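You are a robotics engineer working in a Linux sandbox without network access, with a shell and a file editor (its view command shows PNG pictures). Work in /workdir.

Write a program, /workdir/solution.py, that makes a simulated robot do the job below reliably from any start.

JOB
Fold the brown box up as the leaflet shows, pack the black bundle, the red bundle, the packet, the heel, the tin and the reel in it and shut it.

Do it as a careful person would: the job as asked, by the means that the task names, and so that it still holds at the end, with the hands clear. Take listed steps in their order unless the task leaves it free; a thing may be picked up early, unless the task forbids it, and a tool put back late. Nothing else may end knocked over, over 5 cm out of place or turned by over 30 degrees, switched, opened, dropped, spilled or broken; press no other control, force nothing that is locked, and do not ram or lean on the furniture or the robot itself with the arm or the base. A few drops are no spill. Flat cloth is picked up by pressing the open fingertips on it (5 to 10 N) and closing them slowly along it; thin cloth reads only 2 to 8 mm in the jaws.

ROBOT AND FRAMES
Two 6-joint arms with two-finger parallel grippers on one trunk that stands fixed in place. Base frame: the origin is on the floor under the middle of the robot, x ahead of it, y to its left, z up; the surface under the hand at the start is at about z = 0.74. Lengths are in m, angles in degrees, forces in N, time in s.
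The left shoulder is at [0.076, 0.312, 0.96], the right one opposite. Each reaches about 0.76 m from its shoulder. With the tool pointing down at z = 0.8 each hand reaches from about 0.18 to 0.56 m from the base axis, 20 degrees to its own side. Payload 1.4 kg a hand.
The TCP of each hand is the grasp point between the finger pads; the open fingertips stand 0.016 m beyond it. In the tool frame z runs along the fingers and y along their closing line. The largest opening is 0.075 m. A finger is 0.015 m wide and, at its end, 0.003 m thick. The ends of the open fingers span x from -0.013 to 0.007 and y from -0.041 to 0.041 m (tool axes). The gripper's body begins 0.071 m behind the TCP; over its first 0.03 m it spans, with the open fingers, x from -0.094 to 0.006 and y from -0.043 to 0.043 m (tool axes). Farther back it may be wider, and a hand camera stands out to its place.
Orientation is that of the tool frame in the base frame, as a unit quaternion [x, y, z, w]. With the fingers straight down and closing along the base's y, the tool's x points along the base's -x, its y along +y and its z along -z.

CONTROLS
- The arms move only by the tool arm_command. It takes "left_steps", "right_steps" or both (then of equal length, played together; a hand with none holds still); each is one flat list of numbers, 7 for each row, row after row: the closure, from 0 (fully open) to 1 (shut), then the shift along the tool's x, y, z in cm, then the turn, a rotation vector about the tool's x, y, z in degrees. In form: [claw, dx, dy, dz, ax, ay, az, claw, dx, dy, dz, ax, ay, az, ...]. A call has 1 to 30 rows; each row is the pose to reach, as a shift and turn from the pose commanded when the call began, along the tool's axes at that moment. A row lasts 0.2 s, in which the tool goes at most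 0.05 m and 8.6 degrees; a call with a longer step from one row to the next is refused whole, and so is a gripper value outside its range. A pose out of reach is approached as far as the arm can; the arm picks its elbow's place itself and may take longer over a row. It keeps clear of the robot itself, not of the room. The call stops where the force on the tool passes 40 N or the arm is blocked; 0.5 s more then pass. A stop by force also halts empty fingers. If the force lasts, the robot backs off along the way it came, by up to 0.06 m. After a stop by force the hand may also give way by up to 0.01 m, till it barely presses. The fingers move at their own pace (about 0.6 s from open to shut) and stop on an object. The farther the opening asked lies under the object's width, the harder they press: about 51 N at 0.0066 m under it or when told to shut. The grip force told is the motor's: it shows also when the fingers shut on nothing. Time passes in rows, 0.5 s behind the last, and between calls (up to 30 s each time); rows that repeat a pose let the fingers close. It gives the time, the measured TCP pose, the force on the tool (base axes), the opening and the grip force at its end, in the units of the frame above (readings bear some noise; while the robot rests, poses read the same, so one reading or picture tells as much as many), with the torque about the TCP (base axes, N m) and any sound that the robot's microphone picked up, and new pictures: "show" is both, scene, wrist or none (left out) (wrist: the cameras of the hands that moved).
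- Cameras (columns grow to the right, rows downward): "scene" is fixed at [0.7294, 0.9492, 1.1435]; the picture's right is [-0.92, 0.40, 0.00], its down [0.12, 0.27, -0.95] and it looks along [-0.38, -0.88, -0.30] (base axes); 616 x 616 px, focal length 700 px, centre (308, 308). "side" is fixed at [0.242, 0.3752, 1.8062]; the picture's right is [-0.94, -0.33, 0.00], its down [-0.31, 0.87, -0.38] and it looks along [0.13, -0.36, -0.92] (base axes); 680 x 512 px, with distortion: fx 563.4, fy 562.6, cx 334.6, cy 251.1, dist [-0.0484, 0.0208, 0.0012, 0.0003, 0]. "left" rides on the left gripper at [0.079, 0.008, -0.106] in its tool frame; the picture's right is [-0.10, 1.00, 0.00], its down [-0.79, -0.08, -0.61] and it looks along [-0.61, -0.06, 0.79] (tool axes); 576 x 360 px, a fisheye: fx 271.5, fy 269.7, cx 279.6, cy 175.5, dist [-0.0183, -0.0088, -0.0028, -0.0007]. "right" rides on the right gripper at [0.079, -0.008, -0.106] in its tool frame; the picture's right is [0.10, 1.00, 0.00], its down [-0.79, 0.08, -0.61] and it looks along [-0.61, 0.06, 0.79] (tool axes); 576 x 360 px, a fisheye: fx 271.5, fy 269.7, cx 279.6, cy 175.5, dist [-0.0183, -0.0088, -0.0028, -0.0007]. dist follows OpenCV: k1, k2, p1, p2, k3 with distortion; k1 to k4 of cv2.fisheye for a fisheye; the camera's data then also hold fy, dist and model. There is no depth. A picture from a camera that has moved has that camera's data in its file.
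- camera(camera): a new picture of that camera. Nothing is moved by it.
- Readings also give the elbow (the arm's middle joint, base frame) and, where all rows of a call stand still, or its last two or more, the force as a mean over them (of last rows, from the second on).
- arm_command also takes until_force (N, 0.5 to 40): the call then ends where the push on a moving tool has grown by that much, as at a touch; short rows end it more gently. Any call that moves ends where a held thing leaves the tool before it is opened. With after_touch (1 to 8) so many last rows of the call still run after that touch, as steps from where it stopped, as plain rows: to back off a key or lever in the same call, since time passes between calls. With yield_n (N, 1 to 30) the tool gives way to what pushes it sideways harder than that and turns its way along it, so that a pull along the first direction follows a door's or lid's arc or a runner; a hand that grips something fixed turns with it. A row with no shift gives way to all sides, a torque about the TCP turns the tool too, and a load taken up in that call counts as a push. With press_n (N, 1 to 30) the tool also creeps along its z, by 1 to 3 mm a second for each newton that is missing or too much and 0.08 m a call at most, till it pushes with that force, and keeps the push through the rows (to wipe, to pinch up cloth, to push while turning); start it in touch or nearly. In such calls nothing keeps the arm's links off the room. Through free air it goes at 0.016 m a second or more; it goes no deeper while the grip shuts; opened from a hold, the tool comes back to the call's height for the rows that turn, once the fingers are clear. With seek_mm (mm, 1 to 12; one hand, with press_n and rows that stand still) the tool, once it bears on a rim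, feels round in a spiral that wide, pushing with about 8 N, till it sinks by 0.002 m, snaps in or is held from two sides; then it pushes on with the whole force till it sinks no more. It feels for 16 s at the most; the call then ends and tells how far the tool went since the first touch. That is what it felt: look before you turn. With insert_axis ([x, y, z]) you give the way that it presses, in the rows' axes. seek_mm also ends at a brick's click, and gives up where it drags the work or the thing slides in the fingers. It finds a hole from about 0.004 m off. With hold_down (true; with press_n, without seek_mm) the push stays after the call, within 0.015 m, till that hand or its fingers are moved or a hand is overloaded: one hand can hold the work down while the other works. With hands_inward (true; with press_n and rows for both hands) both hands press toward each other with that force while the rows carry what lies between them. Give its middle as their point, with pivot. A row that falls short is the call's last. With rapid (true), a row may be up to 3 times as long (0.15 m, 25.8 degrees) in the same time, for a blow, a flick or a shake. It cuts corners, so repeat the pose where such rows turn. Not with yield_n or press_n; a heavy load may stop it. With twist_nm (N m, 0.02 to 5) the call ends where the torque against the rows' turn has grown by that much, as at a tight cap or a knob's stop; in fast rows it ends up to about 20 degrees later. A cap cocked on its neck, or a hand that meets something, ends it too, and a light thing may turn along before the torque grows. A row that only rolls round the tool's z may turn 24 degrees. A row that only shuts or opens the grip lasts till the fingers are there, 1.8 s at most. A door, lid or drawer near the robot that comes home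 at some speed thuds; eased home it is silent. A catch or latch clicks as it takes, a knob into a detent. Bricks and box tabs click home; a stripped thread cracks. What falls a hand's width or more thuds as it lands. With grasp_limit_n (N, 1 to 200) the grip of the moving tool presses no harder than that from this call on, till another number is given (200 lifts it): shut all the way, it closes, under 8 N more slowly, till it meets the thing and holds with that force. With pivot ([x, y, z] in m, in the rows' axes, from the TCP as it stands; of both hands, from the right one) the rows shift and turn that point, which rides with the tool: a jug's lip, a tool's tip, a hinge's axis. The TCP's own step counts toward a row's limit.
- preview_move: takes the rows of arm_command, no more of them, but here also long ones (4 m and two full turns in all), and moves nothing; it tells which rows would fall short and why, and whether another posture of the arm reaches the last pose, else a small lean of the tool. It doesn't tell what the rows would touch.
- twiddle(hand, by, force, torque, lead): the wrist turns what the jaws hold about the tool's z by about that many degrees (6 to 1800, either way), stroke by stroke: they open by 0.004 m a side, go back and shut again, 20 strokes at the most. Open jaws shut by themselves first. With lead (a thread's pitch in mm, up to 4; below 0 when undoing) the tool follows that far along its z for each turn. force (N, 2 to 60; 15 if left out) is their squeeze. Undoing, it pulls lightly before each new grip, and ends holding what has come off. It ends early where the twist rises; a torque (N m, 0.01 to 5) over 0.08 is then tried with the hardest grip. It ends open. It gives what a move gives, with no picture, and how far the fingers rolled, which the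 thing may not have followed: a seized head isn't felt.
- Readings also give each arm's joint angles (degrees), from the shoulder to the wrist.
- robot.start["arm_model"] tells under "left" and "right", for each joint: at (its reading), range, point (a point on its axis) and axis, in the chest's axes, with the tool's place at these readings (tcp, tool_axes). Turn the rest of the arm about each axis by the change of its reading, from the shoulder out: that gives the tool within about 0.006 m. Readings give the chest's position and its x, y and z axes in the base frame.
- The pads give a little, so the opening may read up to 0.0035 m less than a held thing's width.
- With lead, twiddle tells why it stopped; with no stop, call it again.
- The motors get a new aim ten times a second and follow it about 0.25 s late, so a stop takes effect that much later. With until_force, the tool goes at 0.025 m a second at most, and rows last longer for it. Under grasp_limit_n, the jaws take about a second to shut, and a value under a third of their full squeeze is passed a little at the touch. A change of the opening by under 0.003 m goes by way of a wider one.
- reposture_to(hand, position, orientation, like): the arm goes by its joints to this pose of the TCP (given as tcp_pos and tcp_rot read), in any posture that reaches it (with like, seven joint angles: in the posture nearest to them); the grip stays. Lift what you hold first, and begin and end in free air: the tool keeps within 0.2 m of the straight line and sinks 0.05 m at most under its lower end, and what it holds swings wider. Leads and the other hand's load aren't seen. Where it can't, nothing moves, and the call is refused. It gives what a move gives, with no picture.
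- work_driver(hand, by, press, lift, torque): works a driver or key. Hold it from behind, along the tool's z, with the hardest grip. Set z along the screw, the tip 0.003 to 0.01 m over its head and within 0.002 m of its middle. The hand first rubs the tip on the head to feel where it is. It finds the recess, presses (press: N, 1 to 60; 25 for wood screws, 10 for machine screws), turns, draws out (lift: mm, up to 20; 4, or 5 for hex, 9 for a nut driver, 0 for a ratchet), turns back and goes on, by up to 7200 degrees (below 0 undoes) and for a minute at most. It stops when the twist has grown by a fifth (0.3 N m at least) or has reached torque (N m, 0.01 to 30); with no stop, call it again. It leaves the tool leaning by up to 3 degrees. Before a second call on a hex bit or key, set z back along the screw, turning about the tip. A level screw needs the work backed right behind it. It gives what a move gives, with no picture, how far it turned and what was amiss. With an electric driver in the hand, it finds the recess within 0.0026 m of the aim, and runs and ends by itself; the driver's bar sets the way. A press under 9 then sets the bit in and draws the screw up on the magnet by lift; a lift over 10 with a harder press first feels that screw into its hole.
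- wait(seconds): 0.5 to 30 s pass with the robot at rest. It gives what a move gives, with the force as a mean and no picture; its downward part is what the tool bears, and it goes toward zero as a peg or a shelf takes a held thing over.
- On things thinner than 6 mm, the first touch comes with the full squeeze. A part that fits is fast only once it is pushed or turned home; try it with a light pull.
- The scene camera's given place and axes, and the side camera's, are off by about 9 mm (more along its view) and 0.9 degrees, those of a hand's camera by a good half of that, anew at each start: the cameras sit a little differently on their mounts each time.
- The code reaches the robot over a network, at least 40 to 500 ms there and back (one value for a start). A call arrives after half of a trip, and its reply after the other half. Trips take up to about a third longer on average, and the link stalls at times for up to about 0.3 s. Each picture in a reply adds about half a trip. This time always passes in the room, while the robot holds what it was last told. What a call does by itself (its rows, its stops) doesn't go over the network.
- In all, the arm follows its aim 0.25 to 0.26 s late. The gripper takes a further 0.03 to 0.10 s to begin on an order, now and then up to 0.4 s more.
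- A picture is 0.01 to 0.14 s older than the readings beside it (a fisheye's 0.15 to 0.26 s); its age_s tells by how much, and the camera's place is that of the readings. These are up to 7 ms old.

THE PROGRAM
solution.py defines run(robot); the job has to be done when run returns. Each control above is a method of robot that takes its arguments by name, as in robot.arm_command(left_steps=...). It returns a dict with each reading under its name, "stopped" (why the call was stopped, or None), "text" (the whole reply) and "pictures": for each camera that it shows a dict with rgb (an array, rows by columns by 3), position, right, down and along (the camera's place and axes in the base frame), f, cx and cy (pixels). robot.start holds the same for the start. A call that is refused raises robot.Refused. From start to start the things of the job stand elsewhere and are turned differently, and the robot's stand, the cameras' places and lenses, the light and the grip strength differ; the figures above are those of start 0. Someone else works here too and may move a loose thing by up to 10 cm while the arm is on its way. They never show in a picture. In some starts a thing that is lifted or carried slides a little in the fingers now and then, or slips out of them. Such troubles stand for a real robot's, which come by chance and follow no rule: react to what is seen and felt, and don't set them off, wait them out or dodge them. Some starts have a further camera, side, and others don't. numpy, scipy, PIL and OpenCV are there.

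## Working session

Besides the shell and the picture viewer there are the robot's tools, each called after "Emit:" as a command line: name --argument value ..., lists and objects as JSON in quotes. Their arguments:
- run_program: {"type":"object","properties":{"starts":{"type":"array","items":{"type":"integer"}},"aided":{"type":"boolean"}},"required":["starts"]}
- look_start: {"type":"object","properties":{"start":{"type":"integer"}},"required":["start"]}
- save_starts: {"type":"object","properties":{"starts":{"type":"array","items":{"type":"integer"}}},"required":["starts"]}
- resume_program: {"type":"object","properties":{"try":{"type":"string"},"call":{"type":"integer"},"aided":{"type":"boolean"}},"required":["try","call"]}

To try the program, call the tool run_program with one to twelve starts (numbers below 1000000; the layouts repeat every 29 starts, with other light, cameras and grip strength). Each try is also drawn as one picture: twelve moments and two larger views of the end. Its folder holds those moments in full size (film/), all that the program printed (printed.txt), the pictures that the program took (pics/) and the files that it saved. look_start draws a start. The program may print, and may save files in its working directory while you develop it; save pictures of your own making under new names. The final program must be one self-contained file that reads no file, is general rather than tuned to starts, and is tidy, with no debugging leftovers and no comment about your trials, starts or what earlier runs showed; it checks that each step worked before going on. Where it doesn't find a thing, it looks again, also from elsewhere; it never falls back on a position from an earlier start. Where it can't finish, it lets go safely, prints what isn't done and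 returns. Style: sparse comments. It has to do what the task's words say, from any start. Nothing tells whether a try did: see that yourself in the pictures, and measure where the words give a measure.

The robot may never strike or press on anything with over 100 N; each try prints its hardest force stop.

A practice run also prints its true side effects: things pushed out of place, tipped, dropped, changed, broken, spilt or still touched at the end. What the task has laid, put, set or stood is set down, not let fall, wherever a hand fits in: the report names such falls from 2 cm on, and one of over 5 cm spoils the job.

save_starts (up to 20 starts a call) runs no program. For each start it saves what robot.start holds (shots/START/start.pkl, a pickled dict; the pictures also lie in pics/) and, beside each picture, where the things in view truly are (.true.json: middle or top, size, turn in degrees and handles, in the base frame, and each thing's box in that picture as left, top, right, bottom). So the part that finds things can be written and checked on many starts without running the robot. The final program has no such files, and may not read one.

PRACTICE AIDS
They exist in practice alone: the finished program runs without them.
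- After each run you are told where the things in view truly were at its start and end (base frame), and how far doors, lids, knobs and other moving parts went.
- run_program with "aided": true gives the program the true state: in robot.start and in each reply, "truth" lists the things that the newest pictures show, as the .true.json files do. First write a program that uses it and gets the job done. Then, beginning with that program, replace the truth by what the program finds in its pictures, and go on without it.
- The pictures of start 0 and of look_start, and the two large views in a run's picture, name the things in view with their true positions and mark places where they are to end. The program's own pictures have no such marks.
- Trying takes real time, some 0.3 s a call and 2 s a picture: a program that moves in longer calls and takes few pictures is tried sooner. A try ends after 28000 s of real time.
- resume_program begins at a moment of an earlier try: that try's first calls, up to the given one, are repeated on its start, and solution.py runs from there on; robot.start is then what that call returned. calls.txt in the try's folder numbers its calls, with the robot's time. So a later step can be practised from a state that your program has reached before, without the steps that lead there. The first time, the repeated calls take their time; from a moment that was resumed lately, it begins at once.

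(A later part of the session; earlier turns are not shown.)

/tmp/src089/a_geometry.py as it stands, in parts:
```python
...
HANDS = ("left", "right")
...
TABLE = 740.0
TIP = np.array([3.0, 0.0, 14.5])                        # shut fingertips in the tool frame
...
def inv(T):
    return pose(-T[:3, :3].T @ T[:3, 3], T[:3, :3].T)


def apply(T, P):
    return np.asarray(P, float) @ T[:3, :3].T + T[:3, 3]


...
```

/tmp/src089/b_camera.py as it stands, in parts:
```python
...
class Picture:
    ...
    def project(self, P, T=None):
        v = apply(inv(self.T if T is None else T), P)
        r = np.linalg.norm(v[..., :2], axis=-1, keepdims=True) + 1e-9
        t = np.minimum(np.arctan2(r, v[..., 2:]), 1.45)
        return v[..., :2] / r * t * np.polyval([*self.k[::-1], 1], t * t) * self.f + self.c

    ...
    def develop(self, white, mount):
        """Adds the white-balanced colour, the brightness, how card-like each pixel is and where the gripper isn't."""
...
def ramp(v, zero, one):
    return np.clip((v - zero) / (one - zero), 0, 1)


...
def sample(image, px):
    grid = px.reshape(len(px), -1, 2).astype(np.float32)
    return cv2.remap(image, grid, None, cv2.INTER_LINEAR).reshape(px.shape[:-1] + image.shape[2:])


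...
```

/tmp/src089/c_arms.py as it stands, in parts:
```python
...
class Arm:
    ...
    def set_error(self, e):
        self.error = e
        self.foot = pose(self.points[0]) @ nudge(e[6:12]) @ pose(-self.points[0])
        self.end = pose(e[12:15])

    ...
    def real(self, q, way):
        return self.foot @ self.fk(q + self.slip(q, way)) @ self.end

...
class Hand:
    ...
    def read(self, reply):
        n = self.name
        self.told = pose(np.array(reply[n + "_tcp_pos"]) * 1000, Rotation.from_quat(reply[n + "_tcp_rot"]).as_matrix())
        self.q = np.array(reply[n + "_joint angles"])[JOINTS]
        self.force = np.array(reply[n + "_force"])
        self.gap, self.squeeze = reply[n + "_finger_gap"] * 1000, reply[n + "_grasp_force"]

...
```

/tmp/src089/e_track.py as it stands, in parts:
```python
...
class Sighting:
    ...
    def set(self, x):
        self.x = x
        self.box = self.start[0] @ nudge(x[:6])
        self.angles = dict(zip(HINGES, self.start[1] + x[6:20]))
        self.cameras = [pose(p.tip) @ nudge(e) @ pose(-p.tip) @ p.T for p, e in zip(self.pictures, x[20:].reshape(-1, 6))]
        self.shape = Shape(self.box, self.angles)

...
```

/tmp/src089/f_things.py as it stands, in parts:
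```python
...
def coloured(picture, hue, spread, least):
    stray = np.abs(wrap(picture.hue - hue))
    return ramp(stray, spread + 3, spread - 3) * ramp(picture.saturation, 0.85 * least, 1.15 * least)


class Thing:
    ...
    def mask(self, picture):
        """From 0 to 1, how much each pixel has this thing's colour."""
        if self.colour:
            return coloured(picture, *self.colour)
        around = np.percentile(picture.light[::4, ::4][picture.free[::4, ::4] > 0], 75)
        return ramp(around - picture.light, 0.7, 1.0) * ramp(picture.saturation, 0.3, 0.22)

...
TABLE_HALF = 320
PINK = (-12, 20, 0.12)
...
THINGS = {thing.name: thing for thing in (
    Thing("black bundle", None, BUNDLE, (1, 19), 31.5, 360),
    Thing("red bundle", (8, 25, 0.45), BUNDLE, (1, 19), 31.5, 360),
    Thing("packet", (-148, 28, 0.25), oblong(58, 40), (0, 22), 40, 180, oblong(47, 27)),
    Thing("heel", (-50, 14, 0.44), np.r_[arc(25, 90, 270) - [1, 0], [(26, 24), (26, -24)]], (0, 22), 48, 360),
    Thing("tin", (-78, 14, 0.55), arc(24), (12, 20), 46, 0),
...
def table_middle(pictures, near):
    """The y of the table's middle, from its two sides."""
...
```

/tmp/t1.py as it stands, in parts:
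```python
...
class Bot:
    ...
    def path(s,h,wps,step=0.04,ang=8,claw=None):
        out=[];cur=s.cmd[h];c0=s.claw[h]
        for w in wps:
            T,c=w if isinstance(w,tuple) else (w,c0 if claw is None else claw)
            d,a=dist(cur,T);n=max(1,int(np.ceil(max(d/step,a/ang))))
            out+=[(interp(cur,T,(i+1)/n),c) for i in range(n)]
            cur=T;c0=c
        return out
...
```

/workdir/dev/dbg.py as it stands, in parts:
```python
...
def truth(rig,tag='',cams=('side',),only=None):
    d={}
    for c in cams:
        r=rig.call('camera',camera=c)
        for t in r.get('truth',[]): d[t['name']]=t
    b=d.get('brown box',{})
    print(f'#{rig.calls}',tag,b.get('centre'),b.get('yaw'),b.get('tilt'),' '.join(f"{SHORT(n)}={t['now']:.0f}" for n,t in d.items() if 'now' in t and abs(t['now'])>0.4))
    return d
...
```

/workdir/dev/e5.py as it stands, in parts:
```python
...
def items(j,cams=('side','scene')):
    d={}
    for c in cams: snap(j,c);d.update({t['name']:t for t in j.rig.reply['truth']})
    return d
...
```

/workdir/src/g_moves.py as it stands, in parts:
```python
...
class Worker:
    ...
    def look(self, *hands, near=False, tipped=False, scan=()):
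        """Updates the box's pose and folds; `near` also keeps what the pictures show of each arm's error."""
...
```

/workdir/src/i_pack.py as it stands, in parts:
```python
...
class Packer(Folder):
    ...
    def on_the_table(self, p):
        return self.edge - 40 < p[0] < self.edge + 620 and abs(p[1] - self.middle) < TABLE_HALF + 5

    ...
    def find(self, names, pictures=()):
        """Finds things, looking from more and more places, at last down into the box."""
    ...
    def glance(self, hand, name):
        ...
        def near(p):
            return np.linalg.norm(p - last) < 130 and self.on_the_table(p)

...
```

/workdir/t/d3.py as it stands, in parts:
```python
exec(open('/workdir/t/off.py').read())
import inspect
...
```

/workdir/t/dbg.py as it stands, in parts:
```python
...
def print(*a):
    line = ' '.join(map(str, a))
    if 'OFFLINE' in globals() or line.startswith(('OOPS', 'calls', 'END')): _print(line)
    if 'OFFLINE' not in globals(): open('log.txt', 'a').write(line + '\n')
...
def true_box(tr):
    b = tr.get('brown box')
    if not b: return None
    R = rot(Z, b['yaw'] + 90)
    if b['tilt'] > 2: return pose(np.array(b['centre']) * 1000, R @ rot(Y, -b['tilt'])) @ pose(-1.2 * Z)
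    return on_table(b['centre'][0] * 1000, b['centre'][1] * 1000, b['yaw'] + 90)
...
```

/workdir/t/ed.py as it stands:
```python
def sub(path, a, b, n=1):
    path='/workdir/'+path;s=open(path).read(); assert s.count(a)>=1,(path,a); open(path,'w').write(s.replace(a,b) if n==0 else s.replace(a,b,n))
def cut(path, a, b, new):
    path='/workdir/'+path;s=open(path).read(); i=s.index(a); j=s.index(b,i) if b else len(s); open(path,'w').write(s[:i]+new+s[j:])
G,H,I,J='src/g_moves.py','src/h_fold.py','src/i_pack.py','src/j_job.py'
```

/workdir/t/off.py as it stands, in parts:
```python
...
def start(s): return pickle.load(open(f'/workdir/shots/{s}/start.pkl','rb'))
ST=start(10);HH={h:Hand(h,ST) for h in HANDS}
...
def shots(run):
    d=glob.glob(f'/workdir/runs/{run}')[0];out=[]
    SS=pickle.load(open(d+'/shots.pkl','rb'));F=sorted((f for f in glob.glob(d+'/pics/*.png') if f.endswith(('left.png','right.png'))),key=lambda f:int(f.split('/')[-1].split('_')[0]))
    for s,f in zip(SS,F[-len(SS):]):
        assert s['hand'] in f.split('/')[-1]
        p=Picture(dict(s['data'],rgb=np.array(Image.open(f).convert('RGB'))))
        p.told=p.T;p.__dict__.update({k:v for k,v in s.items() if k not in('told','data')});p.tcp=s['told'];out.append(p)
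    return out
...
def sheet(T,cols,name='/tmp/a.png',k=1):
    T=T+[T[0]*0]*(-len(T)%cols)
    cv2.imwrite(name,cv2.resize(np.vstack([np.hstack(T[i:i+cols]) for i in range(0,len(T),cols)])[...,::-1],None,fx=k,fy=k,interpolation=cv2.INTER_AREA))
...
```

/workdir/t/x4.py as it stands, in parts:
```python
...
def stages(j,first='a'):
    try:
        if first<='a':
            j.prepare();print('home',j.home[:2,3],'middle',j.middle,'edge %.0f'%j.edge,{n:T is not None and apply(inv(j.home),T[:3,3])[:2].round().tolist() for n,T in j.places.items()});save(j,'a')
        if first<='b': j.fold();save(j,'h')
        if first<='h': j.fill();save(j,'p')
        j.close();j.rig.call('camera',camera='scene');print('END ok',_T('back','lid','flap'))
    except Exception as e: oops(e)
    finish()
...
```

```bash
cd /workdir; for s in 12 15 17; do echo "== $s"; grep -E "^home" runs/090_start$s/log.txt | cut -c1-250; awk '/saved h/{f=1} f' runs/090_start$s/log.txt | grep -vE "look (set_down|pack)|set_down" | cut -c1-110 | head -24; done
```

```text
== 12
home [355. -30.] middle -60.402984334389195 edge 223 {'packet': [118.0, 234.0], 'black bundle': [-21.0, 292.0], 'reel': [294.0, 175.0], 'red bundle': [58.0, -309.0], 'tin': [324.0, -248.0], 'heel': [223.0, -242.0]}
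== saved h at call 374 t None
#377 look aim lr n155 s0.95 box err [-2, 1, 0] -1 Lfear=90(-5) Rfear=90(-4)
#380 look aim lr n131 s0.94 box err [-2, 0, 0] -1 top=81(+5) Lfear=90(-6) Rfear=90(-5)
#380 take_front left g8.7/74.6 (358,-12) y1 t0 Lbear=100 back=25
#387 look ensure lr n167 s0.99 box err [-1, -2, 0] -0 Lfear=90(-5) Rfear=90(-6)
#391 pick left black bundle g59.8/74.6 (350,-27) y-26 t0 
#405 pick left black bundle g59.9/74.6 (350,-27) y-26 t0 
#419 pick left black bundle g59.6/74.6 (350,-27) y-26 t0 
#433 pick left black bundle g59.5/74.6 (350,-27) y-26 t0 
#447 pick left black bundle g59.4/74.6 (350,-27) y-26 t0 
#461 pick left black bundle g59.9/74.6 (350,-27) y-26 t0 
#475 pick left black bundle g59.8/74.6 (350,-27) y-26 t0 
#489 pick left black bundle g59.8/74.6 (350,-27) y-26 t0 
  packed black bundle in_box False seen False true (array([-133.,  264.,   10.]), 0)
#497 pick left packet g39.8/74.6 (350,-27) y-26 t0 
  packed packet in_box True seen [-23.  70.   0.] true (array([-28.,  68.,  14.]), 0)
#513 drag left reel g59.8/74.6 (351,-23) y-27 t0 
#521 pick left reel g32.7/74.6 (351,-23) y-27 t0 
  packed reel in_box True seen [36. 73. -0.] true (array([33., 73., 18.]), 0)
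#534 look aim lr n151 s0.95 box err [-1, -1, 0] 0 top=80(+6) inner=99(+4) Lfear=90(-6) Rfear=90(-5)
#537 look aim lr n134 s0.94 box err [-1, -1, 0] -1 top=80(+6) Lfear=90(-9) Rfear=90(-6)
#537 take_front left g8.6/74.6 (350,-23) y-26 t0 Lbear=96 back=25
#544 look ensure lr n156 s0.92 box err [-1, 0, 0] 0 top=80(+6) inner=99(+4) Rfear=90(-5)
#552 pick right red bundle g74.6/31.8 (399,-9) y26 t0 
== 15
home [355.   10.9] middle 10.930246113828211 edge 227 {'packet': [324.0, 227.0], 'black bundle': [60.0, 265.0], 'reel': [-72.0, 262.0], 'red bundle': [-33.0, -274.0], 'tin': [164.0, -257.0], 'heel': [282.0, -342.0]}
== saved h at call 386 t None
#389 look aim lr n142 s0.97 box err [-1, 2, 0] -1 Lfear=90(-6)
#392 look aim lr n118 s0.97 box err [1, 1, 0] -1 Lfear=90(-5)
#392 take_front left g9.0/74.6 (367,11) y4 t0 Lbear=90 back=26
#399 look ensure lr n158 s0.99 box err [-3, -3, 0] -0 top=80(+4) Lfear=90(-5)
#407 pick left reel g32.5/74.6 (362,4) y-23 t0 
  packed reel in_box True seen [38. 70. -0.] true (array([38., 72., 18.]), 0)
#424 pick left black bundle g32.2/74.6 (362,4) y-23 t0 
  packed black bundle in_box True seen [ 6. 23. -0.] true (array([ 4., 24., 13.]), 0)
#443 drag left packet g0.0/74.6 (362,4) y-23 t0 
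#451 pick left packet g39.7/74.6 (362,4) y-23 t0 
  packed packet in_box True seen [-21.  70.   0.] true (array([-27.,  70.,  14.]), 0)
#464 look aim lr n147 s0.93 box err [-3, 2, 0] -0 Lfear=90(-5) Rfear=90(-4)
#467 look aim lr n135 s0.97 box err [-1, 1, 0] -1 Lfear=90(-5) Rfear=90(-5)
#467 take_front left g8.7/74.6 (363,8) y-22 t0 Lbear=90 back=24
#474 look ensure lr n150 s0.98 box err [-1, 1, 0] 0 Lfear=90(-4) Rfear=90(-6)
#482 pick right red bundle g74.6/32.3 (397,20) y29 t0 
  packed red bundle in_box True seen [  6. -20.  -0.] true (array([  2., -21.,  13.]), 0)
#499 pick right tin g74.6/45.8 (397,20) y29 t0 
  packed tin in_box True seen [ 29. -71.  -0.] true (array([ 29., -72.,  13.]), 0)
#512 drag right heel g74.6/0.0 (397,20) y29 t0 
#526 drag right heel g74.6/0.0 (397,20) y29 t0 
#540 drag right heel g74.6/0.0 (397,20) y29 t0 
#554 drag right heel g74.6/0.0 (397,20) y29 t0 
== 17
home [355.  25.] middle 25.00931121351371 edge 237 {'packet': [280.0, 233.0], 'black bundle': [-73.0, 238.0], 'reel': [119.0, 230.0], 'red bundle': [-89.0, -321.0], 'tin': [71.0, -325.0], 'heel': [125.0, -214.0]}
== saved h at call 374 t None
#377 look aim lr n149 s0.97 box err [-1, 1, 0] -0 top=81(+4) inner=98(+4) Lfear=90(-4)
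#380 look aim lr n124 s0.95 box err [1, 1, 0] -0 top=81(+4) Rfear=90(-4)
#380 take_front left g8.7/74.6 (343,6) y3 t0 Lbear=96 back=25
   RESYNC 386 left
#388 look ensure lr n170 s0.99 box err [-1, -1, 0] -0 top=81(+5) Lfear=90(-4)
#396 pick left black bundle g32.0/74.6 (338,-2) y-25 t0 
  packed black bundle in_box True seen [ 5. 22.  0.] true (array([ 2., 23., 13.]), 0)
#413 pick left reel g32.8/74.6 (338,-2) y-25 t0 
  packed reel in_box True seen [36. 68.  0.] true (array([33., 69., 18.]), 0)
#431 drag left packet g0.0/74.6 (338,-2) y-25 t0 
#439 pick left packet g39.6/74.6 (338,-2) y-25 t0 
  packed packet in_box True seen [-19.  69.   0.] true (array([-24.,  70.,  14.]), 0)
#452 look aim lr n149 s0.94 box err [-2, 2, 0] 0 top=81(+5) inner=98(+4) Lfear=90(-6) Rfear=90(-5)
#455 look aim lr n134 s0.96 box err [0, 1, 0] -0 top=81(+5) Lfear=90(-7) Rfear=90(-5)
#455 take_front left g8.7/74.6 (338,4) y-24 t0 Lbear=96 back=25
#462 look ensure lr n164 s0.99 box err [1, 1, 0] -0 top=80(+6) Lfear=90(-7) Rfear=90(-6)
#466 pick right red bundle g74.9/59.4 (382,9) y27 t0 
#480 pick right red bundle g74.9/59.8 (382,9) y27 t0 
#494 pick right red bundle g74.9/59.8 (382,9) y27 t0 
#508 pick right red bundle g74.9/59.5 (382,9) y27 t0 
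#522 pick right red bundle g74.9/59.4 (382,9) y27 t0 
#536 pick right red bundle g74.9/59.6 (382,9) y27 t0 
#550 pick right red bundle g74.9/59.6 (382,9) y27 t0 
```

```bash
cd /workdir && sed -n 60,139p src/f_things.py; sed -n 1,119p src/b_camera.py | grep -v "^$" | head -90
```

```text
            return pose([*v[:2], level], rot(Z, v[2]))

        def score(v):
            return (self.drawn(picture, standing(v), corner, size) * vote).sum()

        best, view = [], unit(place - picture.T[:2, 3])
        for yaw in np.arange(0, max(self.period, 1), 45):
            v = max((np.array([*place + ahead * view, yaw]) for ahead in range(0, 19, 3)), key=score)
            now = score(v)
            for step in (8, 4, 2, 1, 0.5):
                moves = step * np.diag([1, 1, 57 / self.radius])[:3 if self.period else 2]
                for _ in range(6):
                    value, move = max(((score(v + m), m) for m in (*moves, *-moves)), key=lambda pair: pair[0])
                    if value <= now:
                        break
                    now, v = value, v + move
                if best and step == 4 and now < 0.8 * max(best)[0]:
                    break
            best.append((now, *v))
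        T = standing(max(best)[1:])
        drawn = self.drawn(picture, T, corner, size)
        near = cv2.dilate(drawn, np.ones((int(size.min() / 5) | 1,) * 2))
        shown = (drawn * free).sum()
        overlap = (drawn * colour).sum() / (shown + ((near - drawn) * colour).sum() + 1)
        if "bundle" in self.name:
            overlap *= ramp(min((drawn * part[window]).sum() for part in (mask, strips * (1 - mask))) / (shown + 1), 0, 0.06)
        return T, overlap, shown * ramp(shown / (drawn.sum() + 1), 0.3, 1)

    def find(self, picture, allowed, level=TABLE):
        """Where the thing may be in a picture: pose, overlap and pixels for each blob of its colour and size."""
        mask = self.mask(picture)
        strips = coloured(picture, *PINK) * ramp(picture.saturation, 0.45, 0.35) * ("bundle" in self.name)
        blobs = cv2.morphologyEx(np.uint8(np.maximum(mask, strips) * picture.free > 0.5), cv2.MORPH_CLOSE, np.ones((7, 7)))
        count, labels, stats, middles = cv2.connectedComponentsWithStats(blobs)
        own, pink = (np.bincount(labels.ravel(), part.ravel()) / (stats[:, 4] + 1) for part in (mask, strips))
        likely = (np.arange(count) > 0) & (own > 0.2) & (pink >= 0.03 * ("bundle" in self.name))
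        out = []
        for area, middle in zip(stats[likely, 4], middles[likely]):
            p = picture.on_level(middle, level + 0.7 * self.height)
            usual = (self.radius * picture.f[0] / np.linalg.norm(p - picture.T[:3, 3])) ** 2
            if area > 30 and 0.1 < area / usual < 7 and allowed(p):
                out.append(self.fit(picture, mask, strips, p[:2], level))
        return [found for found in out if found[1] > 0.3]


TABLE_HALF = 320
PINK = (-12, 20, 0.12)
BUNDLE = mirrored([(-51, 10), (33, 16.5), (53, 16.5)])
THINGS = {thing.name: thing for thing in (
    Thing("black bundle", None, BUNDLE, (1, 19), 31.5, 360),
    Thing("red bundle", (8, 25, 0.45), BUNDLE, (1, 19), 31.5, 360),
    Thing("packet", (-148, 28, 0.25), oblong(58, 40), (0, 22), 40, 180, oblong(47, 27)),
    Thing("heel", (-50, 14, 0.44), np.r_[arc(25, 90, 270) - [1, 0], [(26, 24), (26, -24)]], (0, 22), 48, 360),
    Thing("tin", (-78, 14, 0.55), arc(24), (12, 20), 46, 0),
    Thing("reel", (137, 28, 0.35), arc(16), (2, 28, 30), 33, 0, arc(17.5)))}


def find_thing(thing, pictures, allowed, least=0.5):
    """The pose that most of the pictures agree on, or None."""
    found = [f for picture in pictures for f in thing.find(picture, allowed) if f[1] > least and f[2] > 20]
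    weights = np.array([overlap ** 4 * np.sqrt(pixels) for _, overlap, pixels in found])
    places = np.array([T[:3, 3] for T, _, _ in found])
    support = [weights[np.linalg.norm(places - p, axis=1) < 25].sum() + w for p, w in zip(places, weights)]
    return found[np.argmax(support)][0] if found else None


def table_middle(pictures, near):
    """The y of the table's middle, from its two sides."""
    ys = np.arange(-160, 161, 4.0) + near
    grid = np.stack(np.meshgrid(np.arange(280, 440, 8), np.arange(8, 45, 6), TABLE), -1).reshape(-1, 3)
    total = np.zeros(len(ys))
    for picture in pictures:
        bright = np.percentile(picture.light[picture.free > 0], 80)
        plain = np.float32(ramp(picture.light - bright, -0.9, -0.4) * ramp(picture.saturation, 0.16, 0.08))
        for side in (1, -1):
            inner, outer = (picture.project(grid * [1, s * side, 1] + np.outer(ys + side * TABLE_HALF, Y)[:, None])
                            for s in (-1, 1))
            shown = sample(picture.free, inner) * sample(picture.free, outer)
            total += ((sample(plain, inner) - sample(plain, outer)) * shown).sum(1)
    return ys[total.argmax()]
# ---- hand cameras
class Picture:
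    def __init__(self, data):
        self.rgb = data["rgb"]
        self.f = np.array([data["f"], data.get("fy", data["f"])])
        self.c = np.array([data["cx"], data["cy"]])
        self.k = np.asarray(data["dist"], float)
        axes = np.array([data["right"], data["down"], data["along"]]).T
        self.T = pose(np.asarray(data["position"]) * 1000, Rotation.from_matrix(axes).as_matrix())
    def project(self, P, T=None):
        v = apply(inv(self.T if T is None else T), P)
        r = np.linalg.norm(v[..., :2], axis=-1, keepdims=True) + 1e-9
        t = np.minimum(np.arctan2(r, v[..., 2:]), 1.45)
        return v[..., :2] / r * t * np.polyval([*self.k[::-1], 1], t * t) * self.f + self.c
    def rays(self, px):
        seen = (np.asarray(px, float) - self.c) / self.f
        t = d = np.linalg.norm(seen, axis=-1, keepdims=True) + 1e-9
        for _ in range(6):
            t = d / np.polyval([*self.k[::-1], 1], np.minimum(t, 1.45) ** 2)
        return np.concatenate([seen / d * np.sin(t), np.cos(t)], -1) @ self.T[:3, :3].T
    def on_level(self, px, z):
        rays = self.rays(px)
        return self.T[:3, 3] + rays * (z - self.T[2, 3]) / np.minimum(rays[..., 2:], -0.02)
    def inside(self, px, rim=3):
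        h, w = self.rgb.shape[:2]
        ok = (px[..., 0] > rim) & (px[..., 0] < w - 1 - rim) & (px[..., 1] > rim) & (px[..., 1] < h - 1 - rim)
        return ok & (np.linalg.norm((px - self.c) / self.f, axis=-1) < 1.03)
    def develop(self, white, mount):
        """Adds the white-balanced colour, the brightness, how card-like each pixel is and where the gripper isn't."""
        tint, self.light = colours(self.rgb)
        tint = (tint - white).astype(np.float32)
        self.hue, self.saturation = np.degrees(np.arctan2(tint[..., 1], tint[..., 0])), np.linalg.norm(tint, axis=-1)
        brown, stray = tint @ CARD / (CARD @ CARD), np.abs(tint @ unit(CARD[::-1] * [1, -1]))
        self.card = (ramp(brown, 0.2, 0.9) * ramp(brown, 2.1, 1.7) * ramp(stray, 0.13, 0.07)).astype(np.float32)
        hidden = np.zeros(self.light.shape, np.uint8)
        for s in (1, -1):
            for part in zip(FINGER_SHADOW[:-1], FINGER_SHADOW[1:]):
                P = [(x, s * (self.gap / 2 + y), z) for z, back, half in part for x, y in ((7, 0), (7, half), (back, 0))]
                cv2.fillConvexPoly(hidden, cv2.convexHull(np.int32(self.project(P, mount))), 1)
        cv2.fillPoly(hidden, [np.int32(self.project(BODY_SHADOW, mount))], 1)
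        rows, columns = np.indices(hidden.shape)
        self.free = (self.inside(np.stack([columns, rows], -1)) & (cv2.dilate(hidden, np.ones((7, 7))) == 0)
                     ).astype(np.float32)
CARD = np.array([0.175, -0.23])                         # tint: logs of red and of blue over green
FINGER_SHADOW = [(15, -3, 3), (0, -16, 5.5), (-20, -28, 10.5), (-50, -60, 23), (-62, -90, 25)]
BODY_SHADOW = [(7, y, -62) for y in range(-54, 55, 18)] + [(7, 54, -140), (7, 0, -140), (7, -54, -140)]
def ramp(v, zero, one):
    return np.clip((v - zero) / (one - zero), 0, 1)
def colours(rgb):
    logs = np.log(cv2.GaussianBlur(rgb.astype(np.float32), (0, 0), 0.6) + 3)
    return logs[..., ::2] - logs[..., 1:2], logs[..., 1]
def find_white(pictures):
    """A camera's colour cast: the tint that is common both as the light table and, shifted, as the card."""
    tint, light = (np.concatenate([part[:230:2, ::2].reshape(115 * part.shape[1] // 2, -1) for part in parts])
                   for parts in zip(*(colours(p.rgb) for p in pictures)))
    bins = np.arange(-0.405, 0.41, 0.01)
    table, card = (cv2.GaussianBlur(np.histogram2d(*t.T, bins=bins)[0], (0, 0), 1.5)
                   for t in (tint[light[:, 0] > np.log(100)], tint[light[:, 0] > np.log(60)] - CARD))
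    return bins[list(np.unravel_index(np.argmax(table * card), table.shape))] + 0.005
def sample(image, px):
    grid = px.reshape(len(px), -1, 2).astype(np.float32)
    return cv2.remap(image, grid, None, cv2.INTER_LINEAR).reshape(px.shape[:-1] + image.shape[2:])
def peak(score):
    """Sub-sample place and height of the maximum of each row."""
    rows = np.arange(len(score))
    k = np.clip(score.argmax(1), 1, score.shape[1] - 2)
    a, b, c = score[rows, k - 1], score[rows, k], score[rows, k + 1]
    return k + np.clip(0.5 * (a - c) / np.minimum(a - 2 * b + c, -1e-6), -1, 1), b
FINGER_OUTER = [(7, 40.6, 12), (7, 42.8, 0), (7, 44.9, -12), (7, 48.0, -20), (7, 60.6, -50)]
FINGER_INNER = [(5.5, 37.5, 14), (-3.1, 37.5, 14.1), (-8, 37.5, 9.5), (-17.4, 37.5, -1.6), (-30.5, 37.5, -22.5)]
def fit_mount(pictures, mount):
    """Where the hand camera sits on the tool, from the outline of the open fingers."""
    P, D, side = [], [], []
    for line, out in ((FINGER_OUTER, 1), (FINGER_INNER, -1)):
        for a, b in zip(np.array(line[:-1], float), np.array(line[1:], float)):
            for t in np.arange(0, 1, 1.5 / np.linalg.norm(b - a)):
                for hand in HANDS:
                    P.append((a + t * (b - a)) * MIRROR[hand])
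                    D.append(unit(b - a) * MIRROR[hand])
                    side.append(SIDE[hand] * out)
    P, D, side, pic = np.array(P), np.array(D), np.array(side), pictures[0]
    grey = np.mean([p.rgb.max(-1) for p in pictures], 0).astype(np.float32)
    coarse = np.log(cv2.GaussianBlur(grey, (0, 0), 0.6) + 20)
    x, sigma = np.zeros(6), np.array([5, 5, 5, 0.4, 0.4, 0.4])
    for reach in (30, 16, 8, 4, 3):
        px = pic.project(P, mount @ nudge(x))
        along = unit(pic.project(P + 0.1 * D, mount @ nudge(x)) - px)
        normal = np.c_[along[:, 1], -along[:, 0]] * side[:, None]
        steps = np.arange(-reach - 1, reach + 1.1, 0.5)
        line = sample(coarse if reach > 4 else grey, px[:, None] + normal[:, None] * steps[:, None])
```

```bash
cd /workdir && cat > /tmp/v.py <<'E'
exec(open('/workdir/t/off.py').read())
def dev(run):
    P=shots(run);cal=[p for p in P if hasattr(p,'cal')][-1].cal
    return P,cal
T=[]
for run,lo,hi,n in (('090_start12',388,391,'black bundle'),('090_start15',508,512,'heel'),('090_start17',463,466,'red bundle')):
    P,cal=dev(run)
    for p in [p for p in P if lo<=p.call<=hi][-2:]:
        m,e,w=cal[p.hand];p.develop(w,m);th=THINGS[n]
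        print(run,p.call,[(np.round(f[0][:2,3]),round(f[1],2),int(f[2])) for f in th.find(p,lambda q:True)],p.truth.get(n,{}).get('centre'))
        mk=th.mask(p);st=coloured(p,*PINK)*ramp(p.saturation,.45,.35)
        T+=[p.rgb,np.uint8(np.dstack([mk,st,p.free*.3])*255)]
sheet(T,4,k=.8)
E
python3 /tmp/v.py
```

```text
090_start12 389 [(array([335., 272.]), np.float32(0.89), 6367)] [0.346, 0.269, 0.75]
090_start12 391 [(array([338., 273.]), np.float32(0.87), 5927), (array([793., 758.]), np.float32(0.57), 144), (array([1153., 1436.]), np.float32(0.43), 47)] [0.346, 0.269, 0.75]
090_start15 510 [(array([ 649., -318.]), np.float32(0.89), 5986)] [0.657, -0.288, 0.751]
090_start15 512 [(array([ 649., -315.]), np.float32(0.91), 5148)] [0.657, -0.288, 0.751]
090_start17 464 [(array([ 258., -301.]), np.float32(0.88), 5796)] [0.258, -0.293, 0.75]
090_start17 466 [(array([ 264., -300.]), np.float32(0.89), 4079)] [0.258, -0.293, 0.75]
```

View /tmp/a.png

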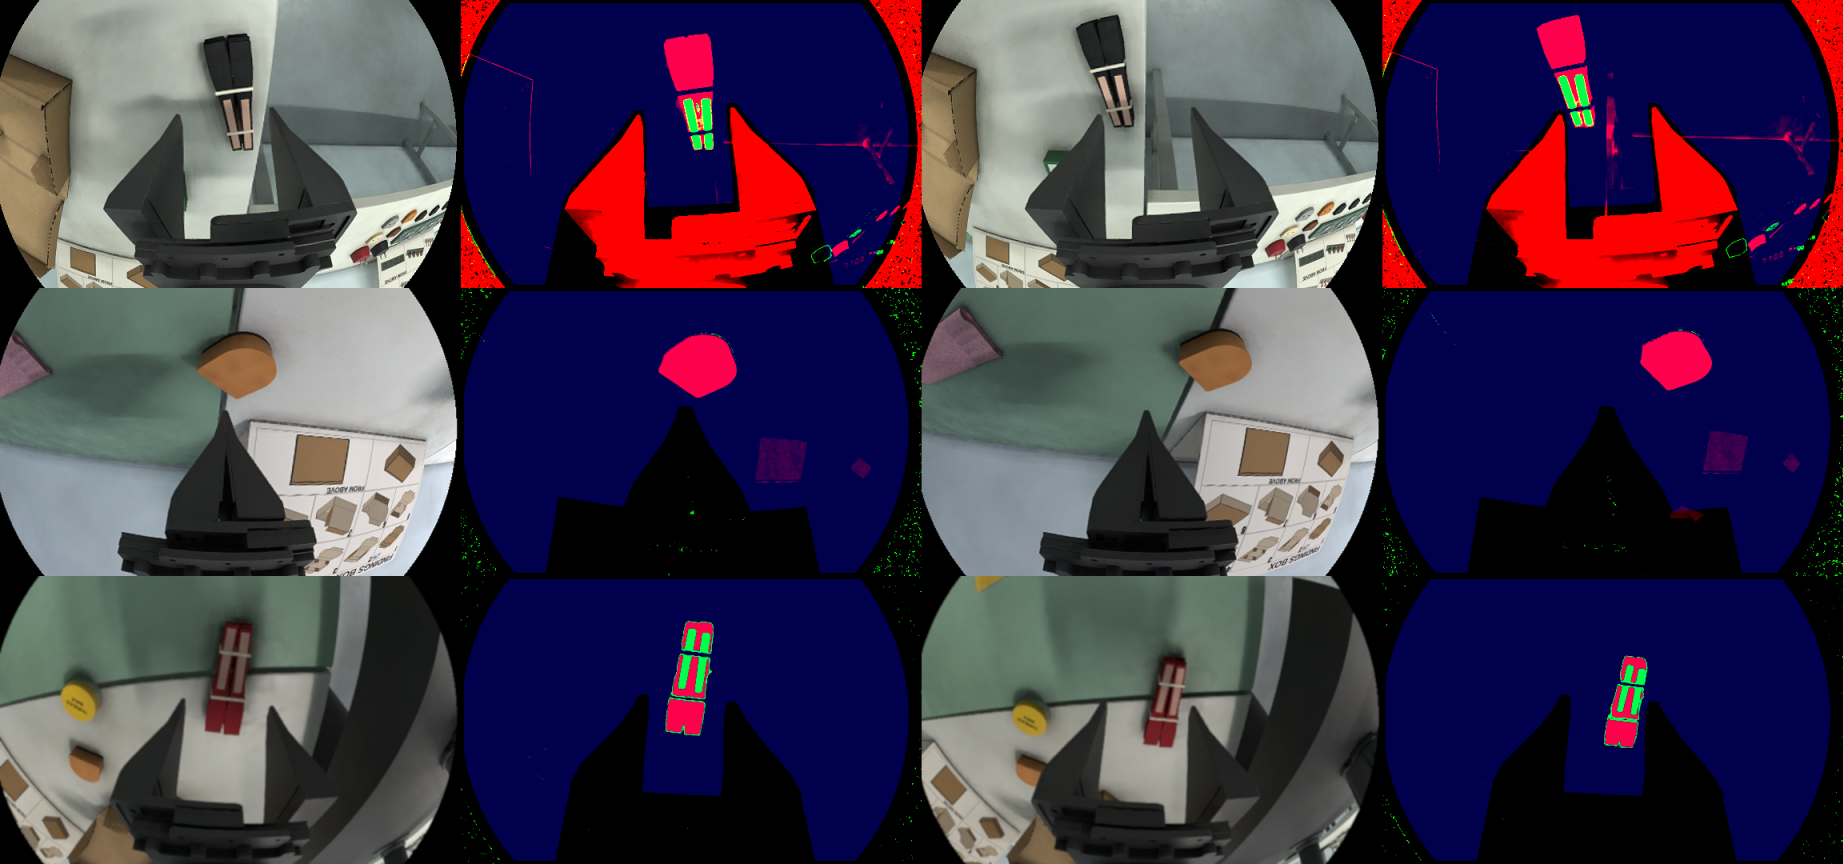

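```bash
cd /workdir && cat > /tmp/mid.py <<'E'
exec(open('/workdir/t/off.py').read())
import re,os
def survey(run):
    P=shots(run);cal=[p for p in P if hasattr(p,'cal')][0].cal;st=start(int(run.split('start')[1])) if os.path.exists(f"/workdir/shots/{run.split('start')[1]}") else ST
    H={h:Hand(h,st) for h in HANDS}
    for h in HANDS: H[h].mount=cal[h][0];H[h].arm.set_error(cal[h][1])
    for p in P[:8]:
        T=H[p.hand].arm.real(p.q,p.way);p.T=T@cal[p.hand][0];p.tip=apply(T,TIP);p.develop(cal[p.hand][2],cal[p.hand][0])
    lk=[p for p in P if hasattr(p,'cal')][0];tr={}
    for p in P[:8]: tr.update(p.truth)
    return P[:8],lk.look[1][0],true_box(tr),tr
def curves(pictures,ys):
    grid = np.stack(np.meshgrid(np.arange(280, 440, 8), np.arange(8, 45, 6), TABLE), -1).reshape(-1, 3);out=np.zeros((2,len(ys)))
    for picture in pictures:
        bright = np.percentile(picture.light[picture.free > 0], 80)
        plain = np.float32(ramp(picture.light - bright, -0.9, -0.4) * ramp(picture.saturation, 0.16, 0.08))
        for i,side in enumerate((1, -1)):
            inner, outer = (picture.project(grid * [1, s * side, 1] + np.outer(ys + side * TABLE_HALF, Y)[:, None]) for s in (-1, 1))
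            shown = sample(picture.free, inner) * sample(picture.free, outer)
            out[i] += ((sample(plain, inner) - sample(plain, outer)) * shown).sum(1)
    return out
if __name__=='__main__' and len(sys.argv)>1:
  ALL={}
  for d in sorted(glob.glob('/workdir/runs/09[0]_*')+glob.glob('/workdir/runs/08[89]_*')):
    run=d.split('/')[-1]
    if not os.path.exists(d+'/shots.pkl'): continue
    P,B,Bt,tr=survey(run);ALL[run]=(P,B,Bt,tr);M=Bt@inv(B);off=apply(M,[360,0,740])[1]
    ys=np.arange(-160,161,4.)+apply(B,70*X)[1];c=curves(P,ys);du=tr.get('yellow duster',{}).get('centre')
    print(run,'duster',du and du[:2],'off %.0f'%off,'mid %.0f L %.0f(%.0f) R %.0f(%.0f)'%(ys[c.sum(0).argmax()]+off,ys[c[0].argmax()]+off,c[0].max(),ys[c[1].argmax()]+off,c[1].max()))
  pickle.dump(ALL,open('/tmp/all.pkl','wb'))
E
time python3 /tmp/mid.py 1
```

```text
088_start1 duster None off -3 mid -24 L -16(256) R -28(370)
088_start13 duster None off 4 mid 29 L 37(211) R 29(664)
088_start14 duster None off 7 mid -67 L -63(343) R -71(315)
088_start19 duster None off -0 mid -65 L -57(316) R -73(363)
088_start20 duster None off -2 mid -63 L -63(362) R -71(239)
088_start21 duster None off 4 mid -19 L -19(302) R -23(422)
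088_start25 duster None off 2 mid -70 L -62(331) R -74(298)
088_start4 duster None off -7 mid 26 L 38(195) R 22(616)
088_start6 duster None off -6 mid -21 L -93(128) R -25(341)
088_start7 duster None off 3 mid -71 L -63(318) R 37(353)
089_start1 duster None off -3 mid -24 L -16(256) R -28(374)
089_start13 duster None off 4 mid 29 L 37(209) R 25(669)
089_start19 duster None off -0 mid -65 L -57(318) R -73(362)
089_start3 duster None off 8 mid 28 L -80(183) R 24(661)
089_start40 duster None off -6 mid -23 L -19(239) R -23(440)
089_start5 duster None off 4 mid -23 L -115(318) R -23(479)
089_start51 duster None off -2 mid -68 L -68(351) R -72(370)
089_start7 duster None off 3 mid -71 L -63(319) R 37(354)
089_start8 duster None off 13 mid 23 L 67(28) R 23(712)
089_start9 duster None off 6 mid -71 L -63(330) R 21(439)
090_start10 duster None off -4 mid 22 L 34(134) R 22(698)
090_start12 duster None off -4 mid -65 L -73(234) R -21(282)
090_start15 duster None off 14 mid 24 L -92(140) R 24(529)
090_start16 duster None off -2 mid 25 L 37(153) R 17(465)
090_start17 duster None off 4 mid 29 L 37(136) R 29(552)
090_start18 duster None off -3 mid 20 L -80(287) R 20(656)
090_start24 duster None off 2 mid 29 L -35(100) R 25(781)
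090_start26 duster None off 5 mid -21 L -17(150) R -25(416)
090_start27 duster None off -5 mid -22 L -130(225) R -22(466)
090_start28 duster None off 3 mid -24 L -20(258) R 64(401)
090_start3 duster None off 8 mid 28 L -80(190) R 24(658)
090_start5 duster None off 3 mid -23 L -115(321) R -27(480)
real	2m10.857s
user	1m48.383s
sys	0m9.254s
```

```bash
cd /workdir && cat > /tmp/m2.py <<'E'
exec(open('/workdir/t/off.py').read())
ALL=pickle.load(open('/tmp/all.pkl','rb'))
def curves(pictures,ys):
    line = np.stack(np.meshgrid(np.arange(260, 620, 8), ys, TABLE), -1)[:, :, 0];out=[]
    for side in (1,-1):
        hits=seen=0
        for p in pictures:
            inner, outer = (p.project(line + side * (TABLE_HALF + s) * Y) for s in (-7, 7))
            shown = sample(p.free, inner) * sample(p.free, outer)
            change = np.abs(sample(p.light, inner) - sample(p.light, outer)) + 3*np.abs(sample(p.saturation, inner) - sample(p.saturation, outer))
            hits = hits + (ramp(change,0.08,0.25) * ramp(sample(p.saturation, inner),0.16,0.08) * shown).sum(1);seen=seen+shown.sum(1)
        out.append(hits/(seen+20))
    return np.array(out)
seen=set()
for run,(P,B,Bt,tr) in ALL.items():
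    if run[4:] in seen: continue
    seen.add(run[4:]);M=Bt@inv(B);off=apply(M,[360,0,740])[1]
    ys=np.arange(-160,161,2.)+apply(B,70*X)[1];c=curves(P,ys);t=c.sum(0);k=t.argmax()
    print(run,'mid %.0f (%.2f, next %.2f) L %.0f(%.2f) R %.0f(%.2f)'%(ys[k]+off,t[k],t[np.abs(ys-ys[k])>20].max(),ys[c[0].argmax()]+off,c[0].max(),ys[c[1].argmax()]+off,c[1].max()))
E
time python3 /tmp/m2.py
```

```text
088_start1 mid -20 (1.71, next 0.33) L -20(0.89) R -22(0.83)
088_start13 mid 29 (1.66, next 0.31) L 29(0.82) R 25(0.88)
088_start14 mid -73 (1.42, next 0.40) L -63(0.89) R -71(0.69)
088_start19 mid -71 (1.57, next 0.35) L -71(0.87) R -71(0.70)
088_start20 mid -69 (1.56, next 0.34) L -69(0.86) R -73(0.70)
088_start21 mid -23 (1.63, next 0.27) L -23(0.84) R -25(0.79)
088_start25 mid -70 (1.62, next 0.31) L -70(0.89) R -70(0.73)
088_start4 mid 28 (1.69, next 0.30) L 30(0.80) R 26(0.92)
088_start6 mid -19 (1.48, next 0.35) L -17(0.83) R -19(0.69)
088_start7 mid -71 (1.68, next 0.30) L -71(0.86) R -73(0.82)
089_start3 mid 26 (1.42, next 0.38) L 30(0.82) R 22(0.74)
089_start40 mid -19 (1.53, next 0.50) L -17(0.88) R -21(0.73)
089_start5 mid -25 (1.54, next 0.42) L -25(0.80) R -27(0.78)
089_start51 mid -70 (1.75, next 0.28) L -70(0.90) R -70(0.86)
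089_start8 mid 27 (1.39, next 0.26) L 29(0.77) R 21(0.78)
089_start9 mid -71 (1.54, next 0.33) L -65(0.86) R -71(0.78)
090_start10 mid 30 (1.55, next 0.37) L 32(0.82) R 22(0.81)
090_start12 mid -19 (1.46, next 0.42) L -19(0.84) R -23(0.71)
090_start15 mid 22 (1.17, next 0.34) L 28(0.73) R 18(0.69)
090_start16 mid 29 (1.65, next 0.36) L 29(0.84) R 23(0.85)
090_start17 mid 27 (1.39, next 0.37) L 29(0.73) R 25(0.73)
090_start18 mid 26 (1.70, next 0.37) L 28(0.80) R 26(0.92)
090_start24 mid 27 (1.71, next 0.30) L 27(0.81) R 27(0.91)
090_start26 mid -23 (1.55, next 0.42) L -21(0.82) R -25(0.78)
090_start27 mid -22 (1.73, next 0.39) L -20(0.88) R -22(0.85)
090_start28 mid -22 (1.79, next 0.35) L -22(0.88) R -24(0.91)
real	0m4.901s
user	0m3.015s
sys	0m1.799s
```

```bash
cd /workdir && cat > /tmp/e.py <<'E'
exec(open('/workdir/t/ed.py').read())
cut('src/f_things.py','def table_middle(',None,'''def table_middle(pictures, near):
    """The y of the table's middle, from the straight edges at its two sides."""
    ys = np.arange(-160, 161, 2.0) + near
    lines = np.stack(np.meshgrid(np.arange(260, 620, 8), ys, TABLE), -1)[:, :, 0]

    def edge(side):
        hits, seen = 0, 20
        for picture in pictures:
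            layers = np.dstack([picture.free, picture.light, picture.saturation])
            inner, outer = (sample(layers, picture.project(lines + side * (TABLE_HALF + y) * Y)) for y in (-7, 7))
            shown, change = inner[..., 0] * outer[..., 0], np.abs(inner - outer) @ [0, 1, 3]
            hits += (shown * ramp(change, 0.08, 0.25) * ramp(inner[..., 2], 0.16, 0.08)).sum(1)
            seen += shown.sum(1)
        return hits / seen

    return ys[np.argmax(edge(1) + edge(-1))]
''')
sub(I,'return self.edge - 40 < p[0] < self.edge + 620 and abs(p[1] - self.middle) < TABLE_HALF + 5','return self.edge - 60 < p[0] < self.edge + 620 and abs(p[1] - self.middle) < TABLE_HALF + 110')
sub(I,'return np.linalg.norm(p - last) < 130 and self.on_the_table(p)','return np.linalg.norm(p - last) < 130')
E
python3 /tmp/e.py; cat > /tmp/m3.py <<'E'
exec(open('/workdir/t/off.py').read())
ALL=pickle.load(open('/tmp/all.pkl','rb'));seen=set();k=int(sys.argv[1])
for i,(run,(P,B,Bt,tr)) in enumerate(ALL.items()):
    if run[4:] in seen: continue
    seen.add(run[4:])
    if i%2!=k: continue
    M=Bt@inv(B);j=Packer.__new__(Packer);j.middle=table_middle(P,apply(B,70*X)[1]);j.edge=apply(B, [(-181, 100, 0), (-181, -100, 0), (-135, 145, 0), (-135, -145, 0)])[:, 0].min();o=[]
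    for n,th in THINGS.items():
        F=[f for p in P for f in th.find(p,j.on_the_table) if f[1]>.5 and f[2]>20];c=np.array(tr[n]['centre'][:2])*1000 if n in tr else None
        if c is None: o.append(n+' ?');continue
        d=[np.linalg.norm(apply(M,f[0][:3,3])[:2]-c) for f in F];bad=[(apply(M,f[0][:3,3])[:2].round().astype(int).tolist(),round(float(f[1]),2),int(f[2])) for f,e in zip(F,d) if e>40]
        if bad or sum(e<=40 for e in d)<2: o.append(f'{n} good{sum(e<=40 for e in d)} bad{bad}')
    print(run,'%.0f'%(apply(M,[360,j.middle,740])[1]),'edge %.0f'%j.edge,'; '.join(o),flush=True)
E
(python3 /tmp/m3.py 0 > /tmp/o0 & python3 /tmp/m3.py 1 > /tmp/o1; wait); cat /tmp/o0 /tmp/o1 | cut -c1-220
```

```text
Traceback (most recent call last):
  File "/tmp/m3.py", line 13, in <module>
    print(run,'%.0f'%(apply(M,[360,j.middle,740])[1]),'edge %.0f'%j.edge,'; '.join(o),flush=True)
    ~~~~~^^^^^^^^^^^^^^^^^^^^^^^^^^^^^^^^^^^^^^^^^^^^^^^^^^^^^^^^^^^^^^^^^^^^^^^^^^^^^^^^^^^^^^^^
TypeError: print() got an unexpected keyword argument 'flush'
Traceback (most recent call last):
  File "/tmp/m3.py", line 13, in <module>
    print(run,'%.0f'%(apply(M,[360,j.middle,740])[1]),'edge %.0f'%j.edge,'; '.join(o),flush=True)
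    ~~~~~^^^^^^^^^^^^^^^^^^^^^^^^^^^^^^^^^^^^^^^^^^^^^^^^^^^^^^^^^^^^^^^^^^^^^^^^^^^^^^^^^^^^^^^^
TypeError: print() got an unexpected keyword argument 'flush'
```

```bash
cd /workdir && for s in 3 5; do echo == $s; awk '/provoked/{f=1} f' runs/090_start$s/log.txt | grep -v "     latch" | cut -c1-170 | head -26; done
```

```text
== 3
  RECOVER 318 provoked ['ensure', 'front', 'front_up', '_lf2']
#328 look ensure lr n170 s0.98 box err [-6, -1, 0] -0 front=43(+0) top=50(+13?) inner=15(+31?) Rside=65(+11) Rfear=80(+10)
#345 pick left black bundle g31.9/74.7 (345,87) y3 t0 
#349 set_down left black bundle g40.8/74.7 (345,87) y3 t0 
#352 look tidy lr n160 s0.96 box err [-3, 0, 0] 0 top=50(+12?) inner=15(+35?) Rside=65(+4) Rfear=80(+9)
#355 look aim lr n127 s0.90 box err [-3, -2, 0] -0 top=50(+13?) inner=15(+34?) back=7(-4) Rfear=80(+8)
#357 take_wall right g74.8/2.2 (347,86) y3 t1 Rside=85 Rbear=101 Rfear=82 back=8 front=43 inner=15 top=50
#364 look ensure lr n159 s0.98 box err [0, 0, 0] 0 top=50(+11?) inner=15(+34?) Rfear=80(+10)
#367 look aim lr n123 s0.95 box err [-2, -1, 0] 0 top=50(+10?) inner=15(+34?) Rfear=80(+10)
#369 take_wall right g74.8/2.0 (347,29) y4 t0 Rside=85 Rbear=101 Rfear=82 back=8 front=43 inner=15 top=50
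#372 look aim lr n103 s0.95 box err [-4, -2, 0] -0 top=50(+11?) inner=15(+38?) Rfear=87(+4)
   STOP 373 ['left'] row 10 (row 10: the arm would meet the robot's body; short by 0.006 m and 0.0 de [215.  29.  95.]
     roll aim -1 F 0.0 [-31.8  76. ] front=52 top=57 inner=17 Lside=89 Lfear=87 Rfear=88
     roll aim -1 F 0.0 [-29.7  79.3] front=45 top=54 inner=16 Lside=89 Lfear=86 Rfear=87
     roll aim 80 F 5.0 [-34.   54.1] front=39 top=53 inner=16 Lside=89 Lfear=85 Rfear=87
     roll aim 110 F 3.0 [-37.   37.2] front=32 top=54 inner=16 Lside=89 Lfear=84 Rfear=86
     roll aim 133 F 3.0 [-48.9  22.6] front=33 top=50 inner=15 Lside=89 Lfear=84 Rfear=86
#378 roll_front left g41.3/2.0 (349,26) y3 t0 Rside=90 front=33 Lfear=84 Rbear=101 top=50 inner=15 Rfear=86 Lside=89
#380 !! latch_front the left hand missed its grip (349,26) y3 t0 Rside=90 front=40 top=47 Rbear=101 inner=14 Lfear=84 Rfear=87 Lside=88
  RECOVER 380 the left hand missed its grip ['ensure', 'front', 'front_up', '_lf2', 'latch_front', 'check_grip']
   RESYNC 388 left
#391 look ensure lr n159 s0.98 box err [-1, 0, 0] 0 top=47(+16?) inner=14(+42?) Lfear=84(+6) Rfear=81(+11)
#402 look tidy lr n156 s0.97 box err [-1, 1, 0] 0 top=47(+12?) inner=14(+51?) Lfear=84(+6) Rfear=81(+11)
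#405 look aim lr n124 s0.95 box err [-2, -2, 0] -0 front=40(-6) top=47(+12?) inner=14(+63?) Rfear=81(+12)
#407 take_wall right g75.2/2.0 (350,23) y4 t0 Rside=86 Rbear=101 Rfear=82 back=8 front=41 inner=14 top=47
#410 look aim lr n101 s0.93 box err [-3, -2, 0] -0 front=41(-6) top=47(+8?) inner=14(+69?) Rfear=86(+7)
== 5
#358 !! roll_front provoked (355,-22) y0 t0 top=97 Rside=90 inner=11 front=90 Rbear=100 Lfear=94 Rfear=90 Lside=90
  RECOVER 358 provoked ['ensure', 'front', 'front_up', 'roll_front', '_go3']
#368 look ensure lr n188 s0.99 box err [0, -1, 0] -0 top=50(+7) inner=1(+59?)
#379 look tidy lr n158 s0.99 box err [1, -2, 0] -0 top=50(-1?) inner=1(+45?)
#382 look aim lr n126 s0.98 box err [0, -3, 0] -0 top=50(-2?) inner=1(+40?)
#384 take_wall right g74.9/2.0 (357,-26) y0 t0 Rside=86 Rbear=100 Rfear=84 front=51 top=50
#387 look aim lr n99 s0.96 box err [-3, -2, 0] -0 top=50(-1?) inner=1(+41?) Rfear=87(-6)
   STOP 388 ['left'] row 13 (row 13: the arm would meet the robot's body; short by 0.006 m and 0.0 de [230. -10.  73.]
     roll aim -1 F 0.0 [-41.9  75.5] front=88 top=63 inner=2 Lside=88 Lfear=89 Rfear=90
     roll aim -1 F 0.0 [-37.8  74. ] front=56 top=52 inner=2 Lside=88 Lfear=86 Rfear=88
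     roll aim 80 F 5.0 [-45.3  55.3] front=51 top=64 inner=2 Lside=88 Lfear=86 Rfear=87
     roll aim 106 F 3.5 [-57.5  37.3] front=37 top=58 inner=2 Lside=88 Lfear=84 Rfear=86
#392 roll_front left g56.2/2.0 (358,-26) y-1 t0 Rside=90 top=58 front=37 Rbear=100 Lfear=84 Rfear=86 Lside=88
#394 !! latch_front the left hand missed its grip (364,-27) y-2 t0 Rside=91 inner=5 top=90 front=4 Rbear=100 Lfear=80 Rfear=79
  RECOVER 394 the left hand missed its grip ['ensure', 'front', 'front_up', '_lf2', 'latch_front', 'check_grip']
   RESYNC 402 left
#405 look ensure lr n175 s0.97 box err [-3, -1, 0] 0 top=52(-3?) inner=2(+5?) Lfear=80(+4) Rfear=79(+7)
#416 look tidy lr n173 s0.98 box err [-1, -1, 0] 0 top=52(-2?) inner=2(+4?) Rfear=79(+5)
#419 look aim lr n132 s0.97 box err [-1, -2, 0] 0 top=52(-1?) inner=2(+3?) Rfear=79(+4)
#421 take_wall right g74.6/2.0 (371,-27) y-3 t0 Rside=86 Rbear=100 Rfear=79 front=24 top=52
#424 look aim lr n109 s0.96 box err [-3, -2, 0] 0 top=52(-2?) inner=1(+3?) Rfear=79(+6)
     roll aim -1 F 0.0 [-30.5  76.8] front=15 top=52 inner=1 Lside=88 Lfear=80 Rfear=79
     roll aim -1 F 0.0 [-34.   74.7] front=15 top=52 inner=1 Lside=88 Lfear=80 Rfear=79
     roll aim 80 F 5.0 [-36.   52.2] front=15 top=52 inner=1 Lside=88 Lfear=80 Rfear=79
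     roll aim 113 F 3.0 [-43.3  30.6] front=15 top=52 inner=1 Lside=88 Lfear=80 Rfear=79
     roll aim 140 F 3.0 [-54.3  18.6] front=15 top=52 inner=1 Lside=88 Lfear=80 Rfear=79
```

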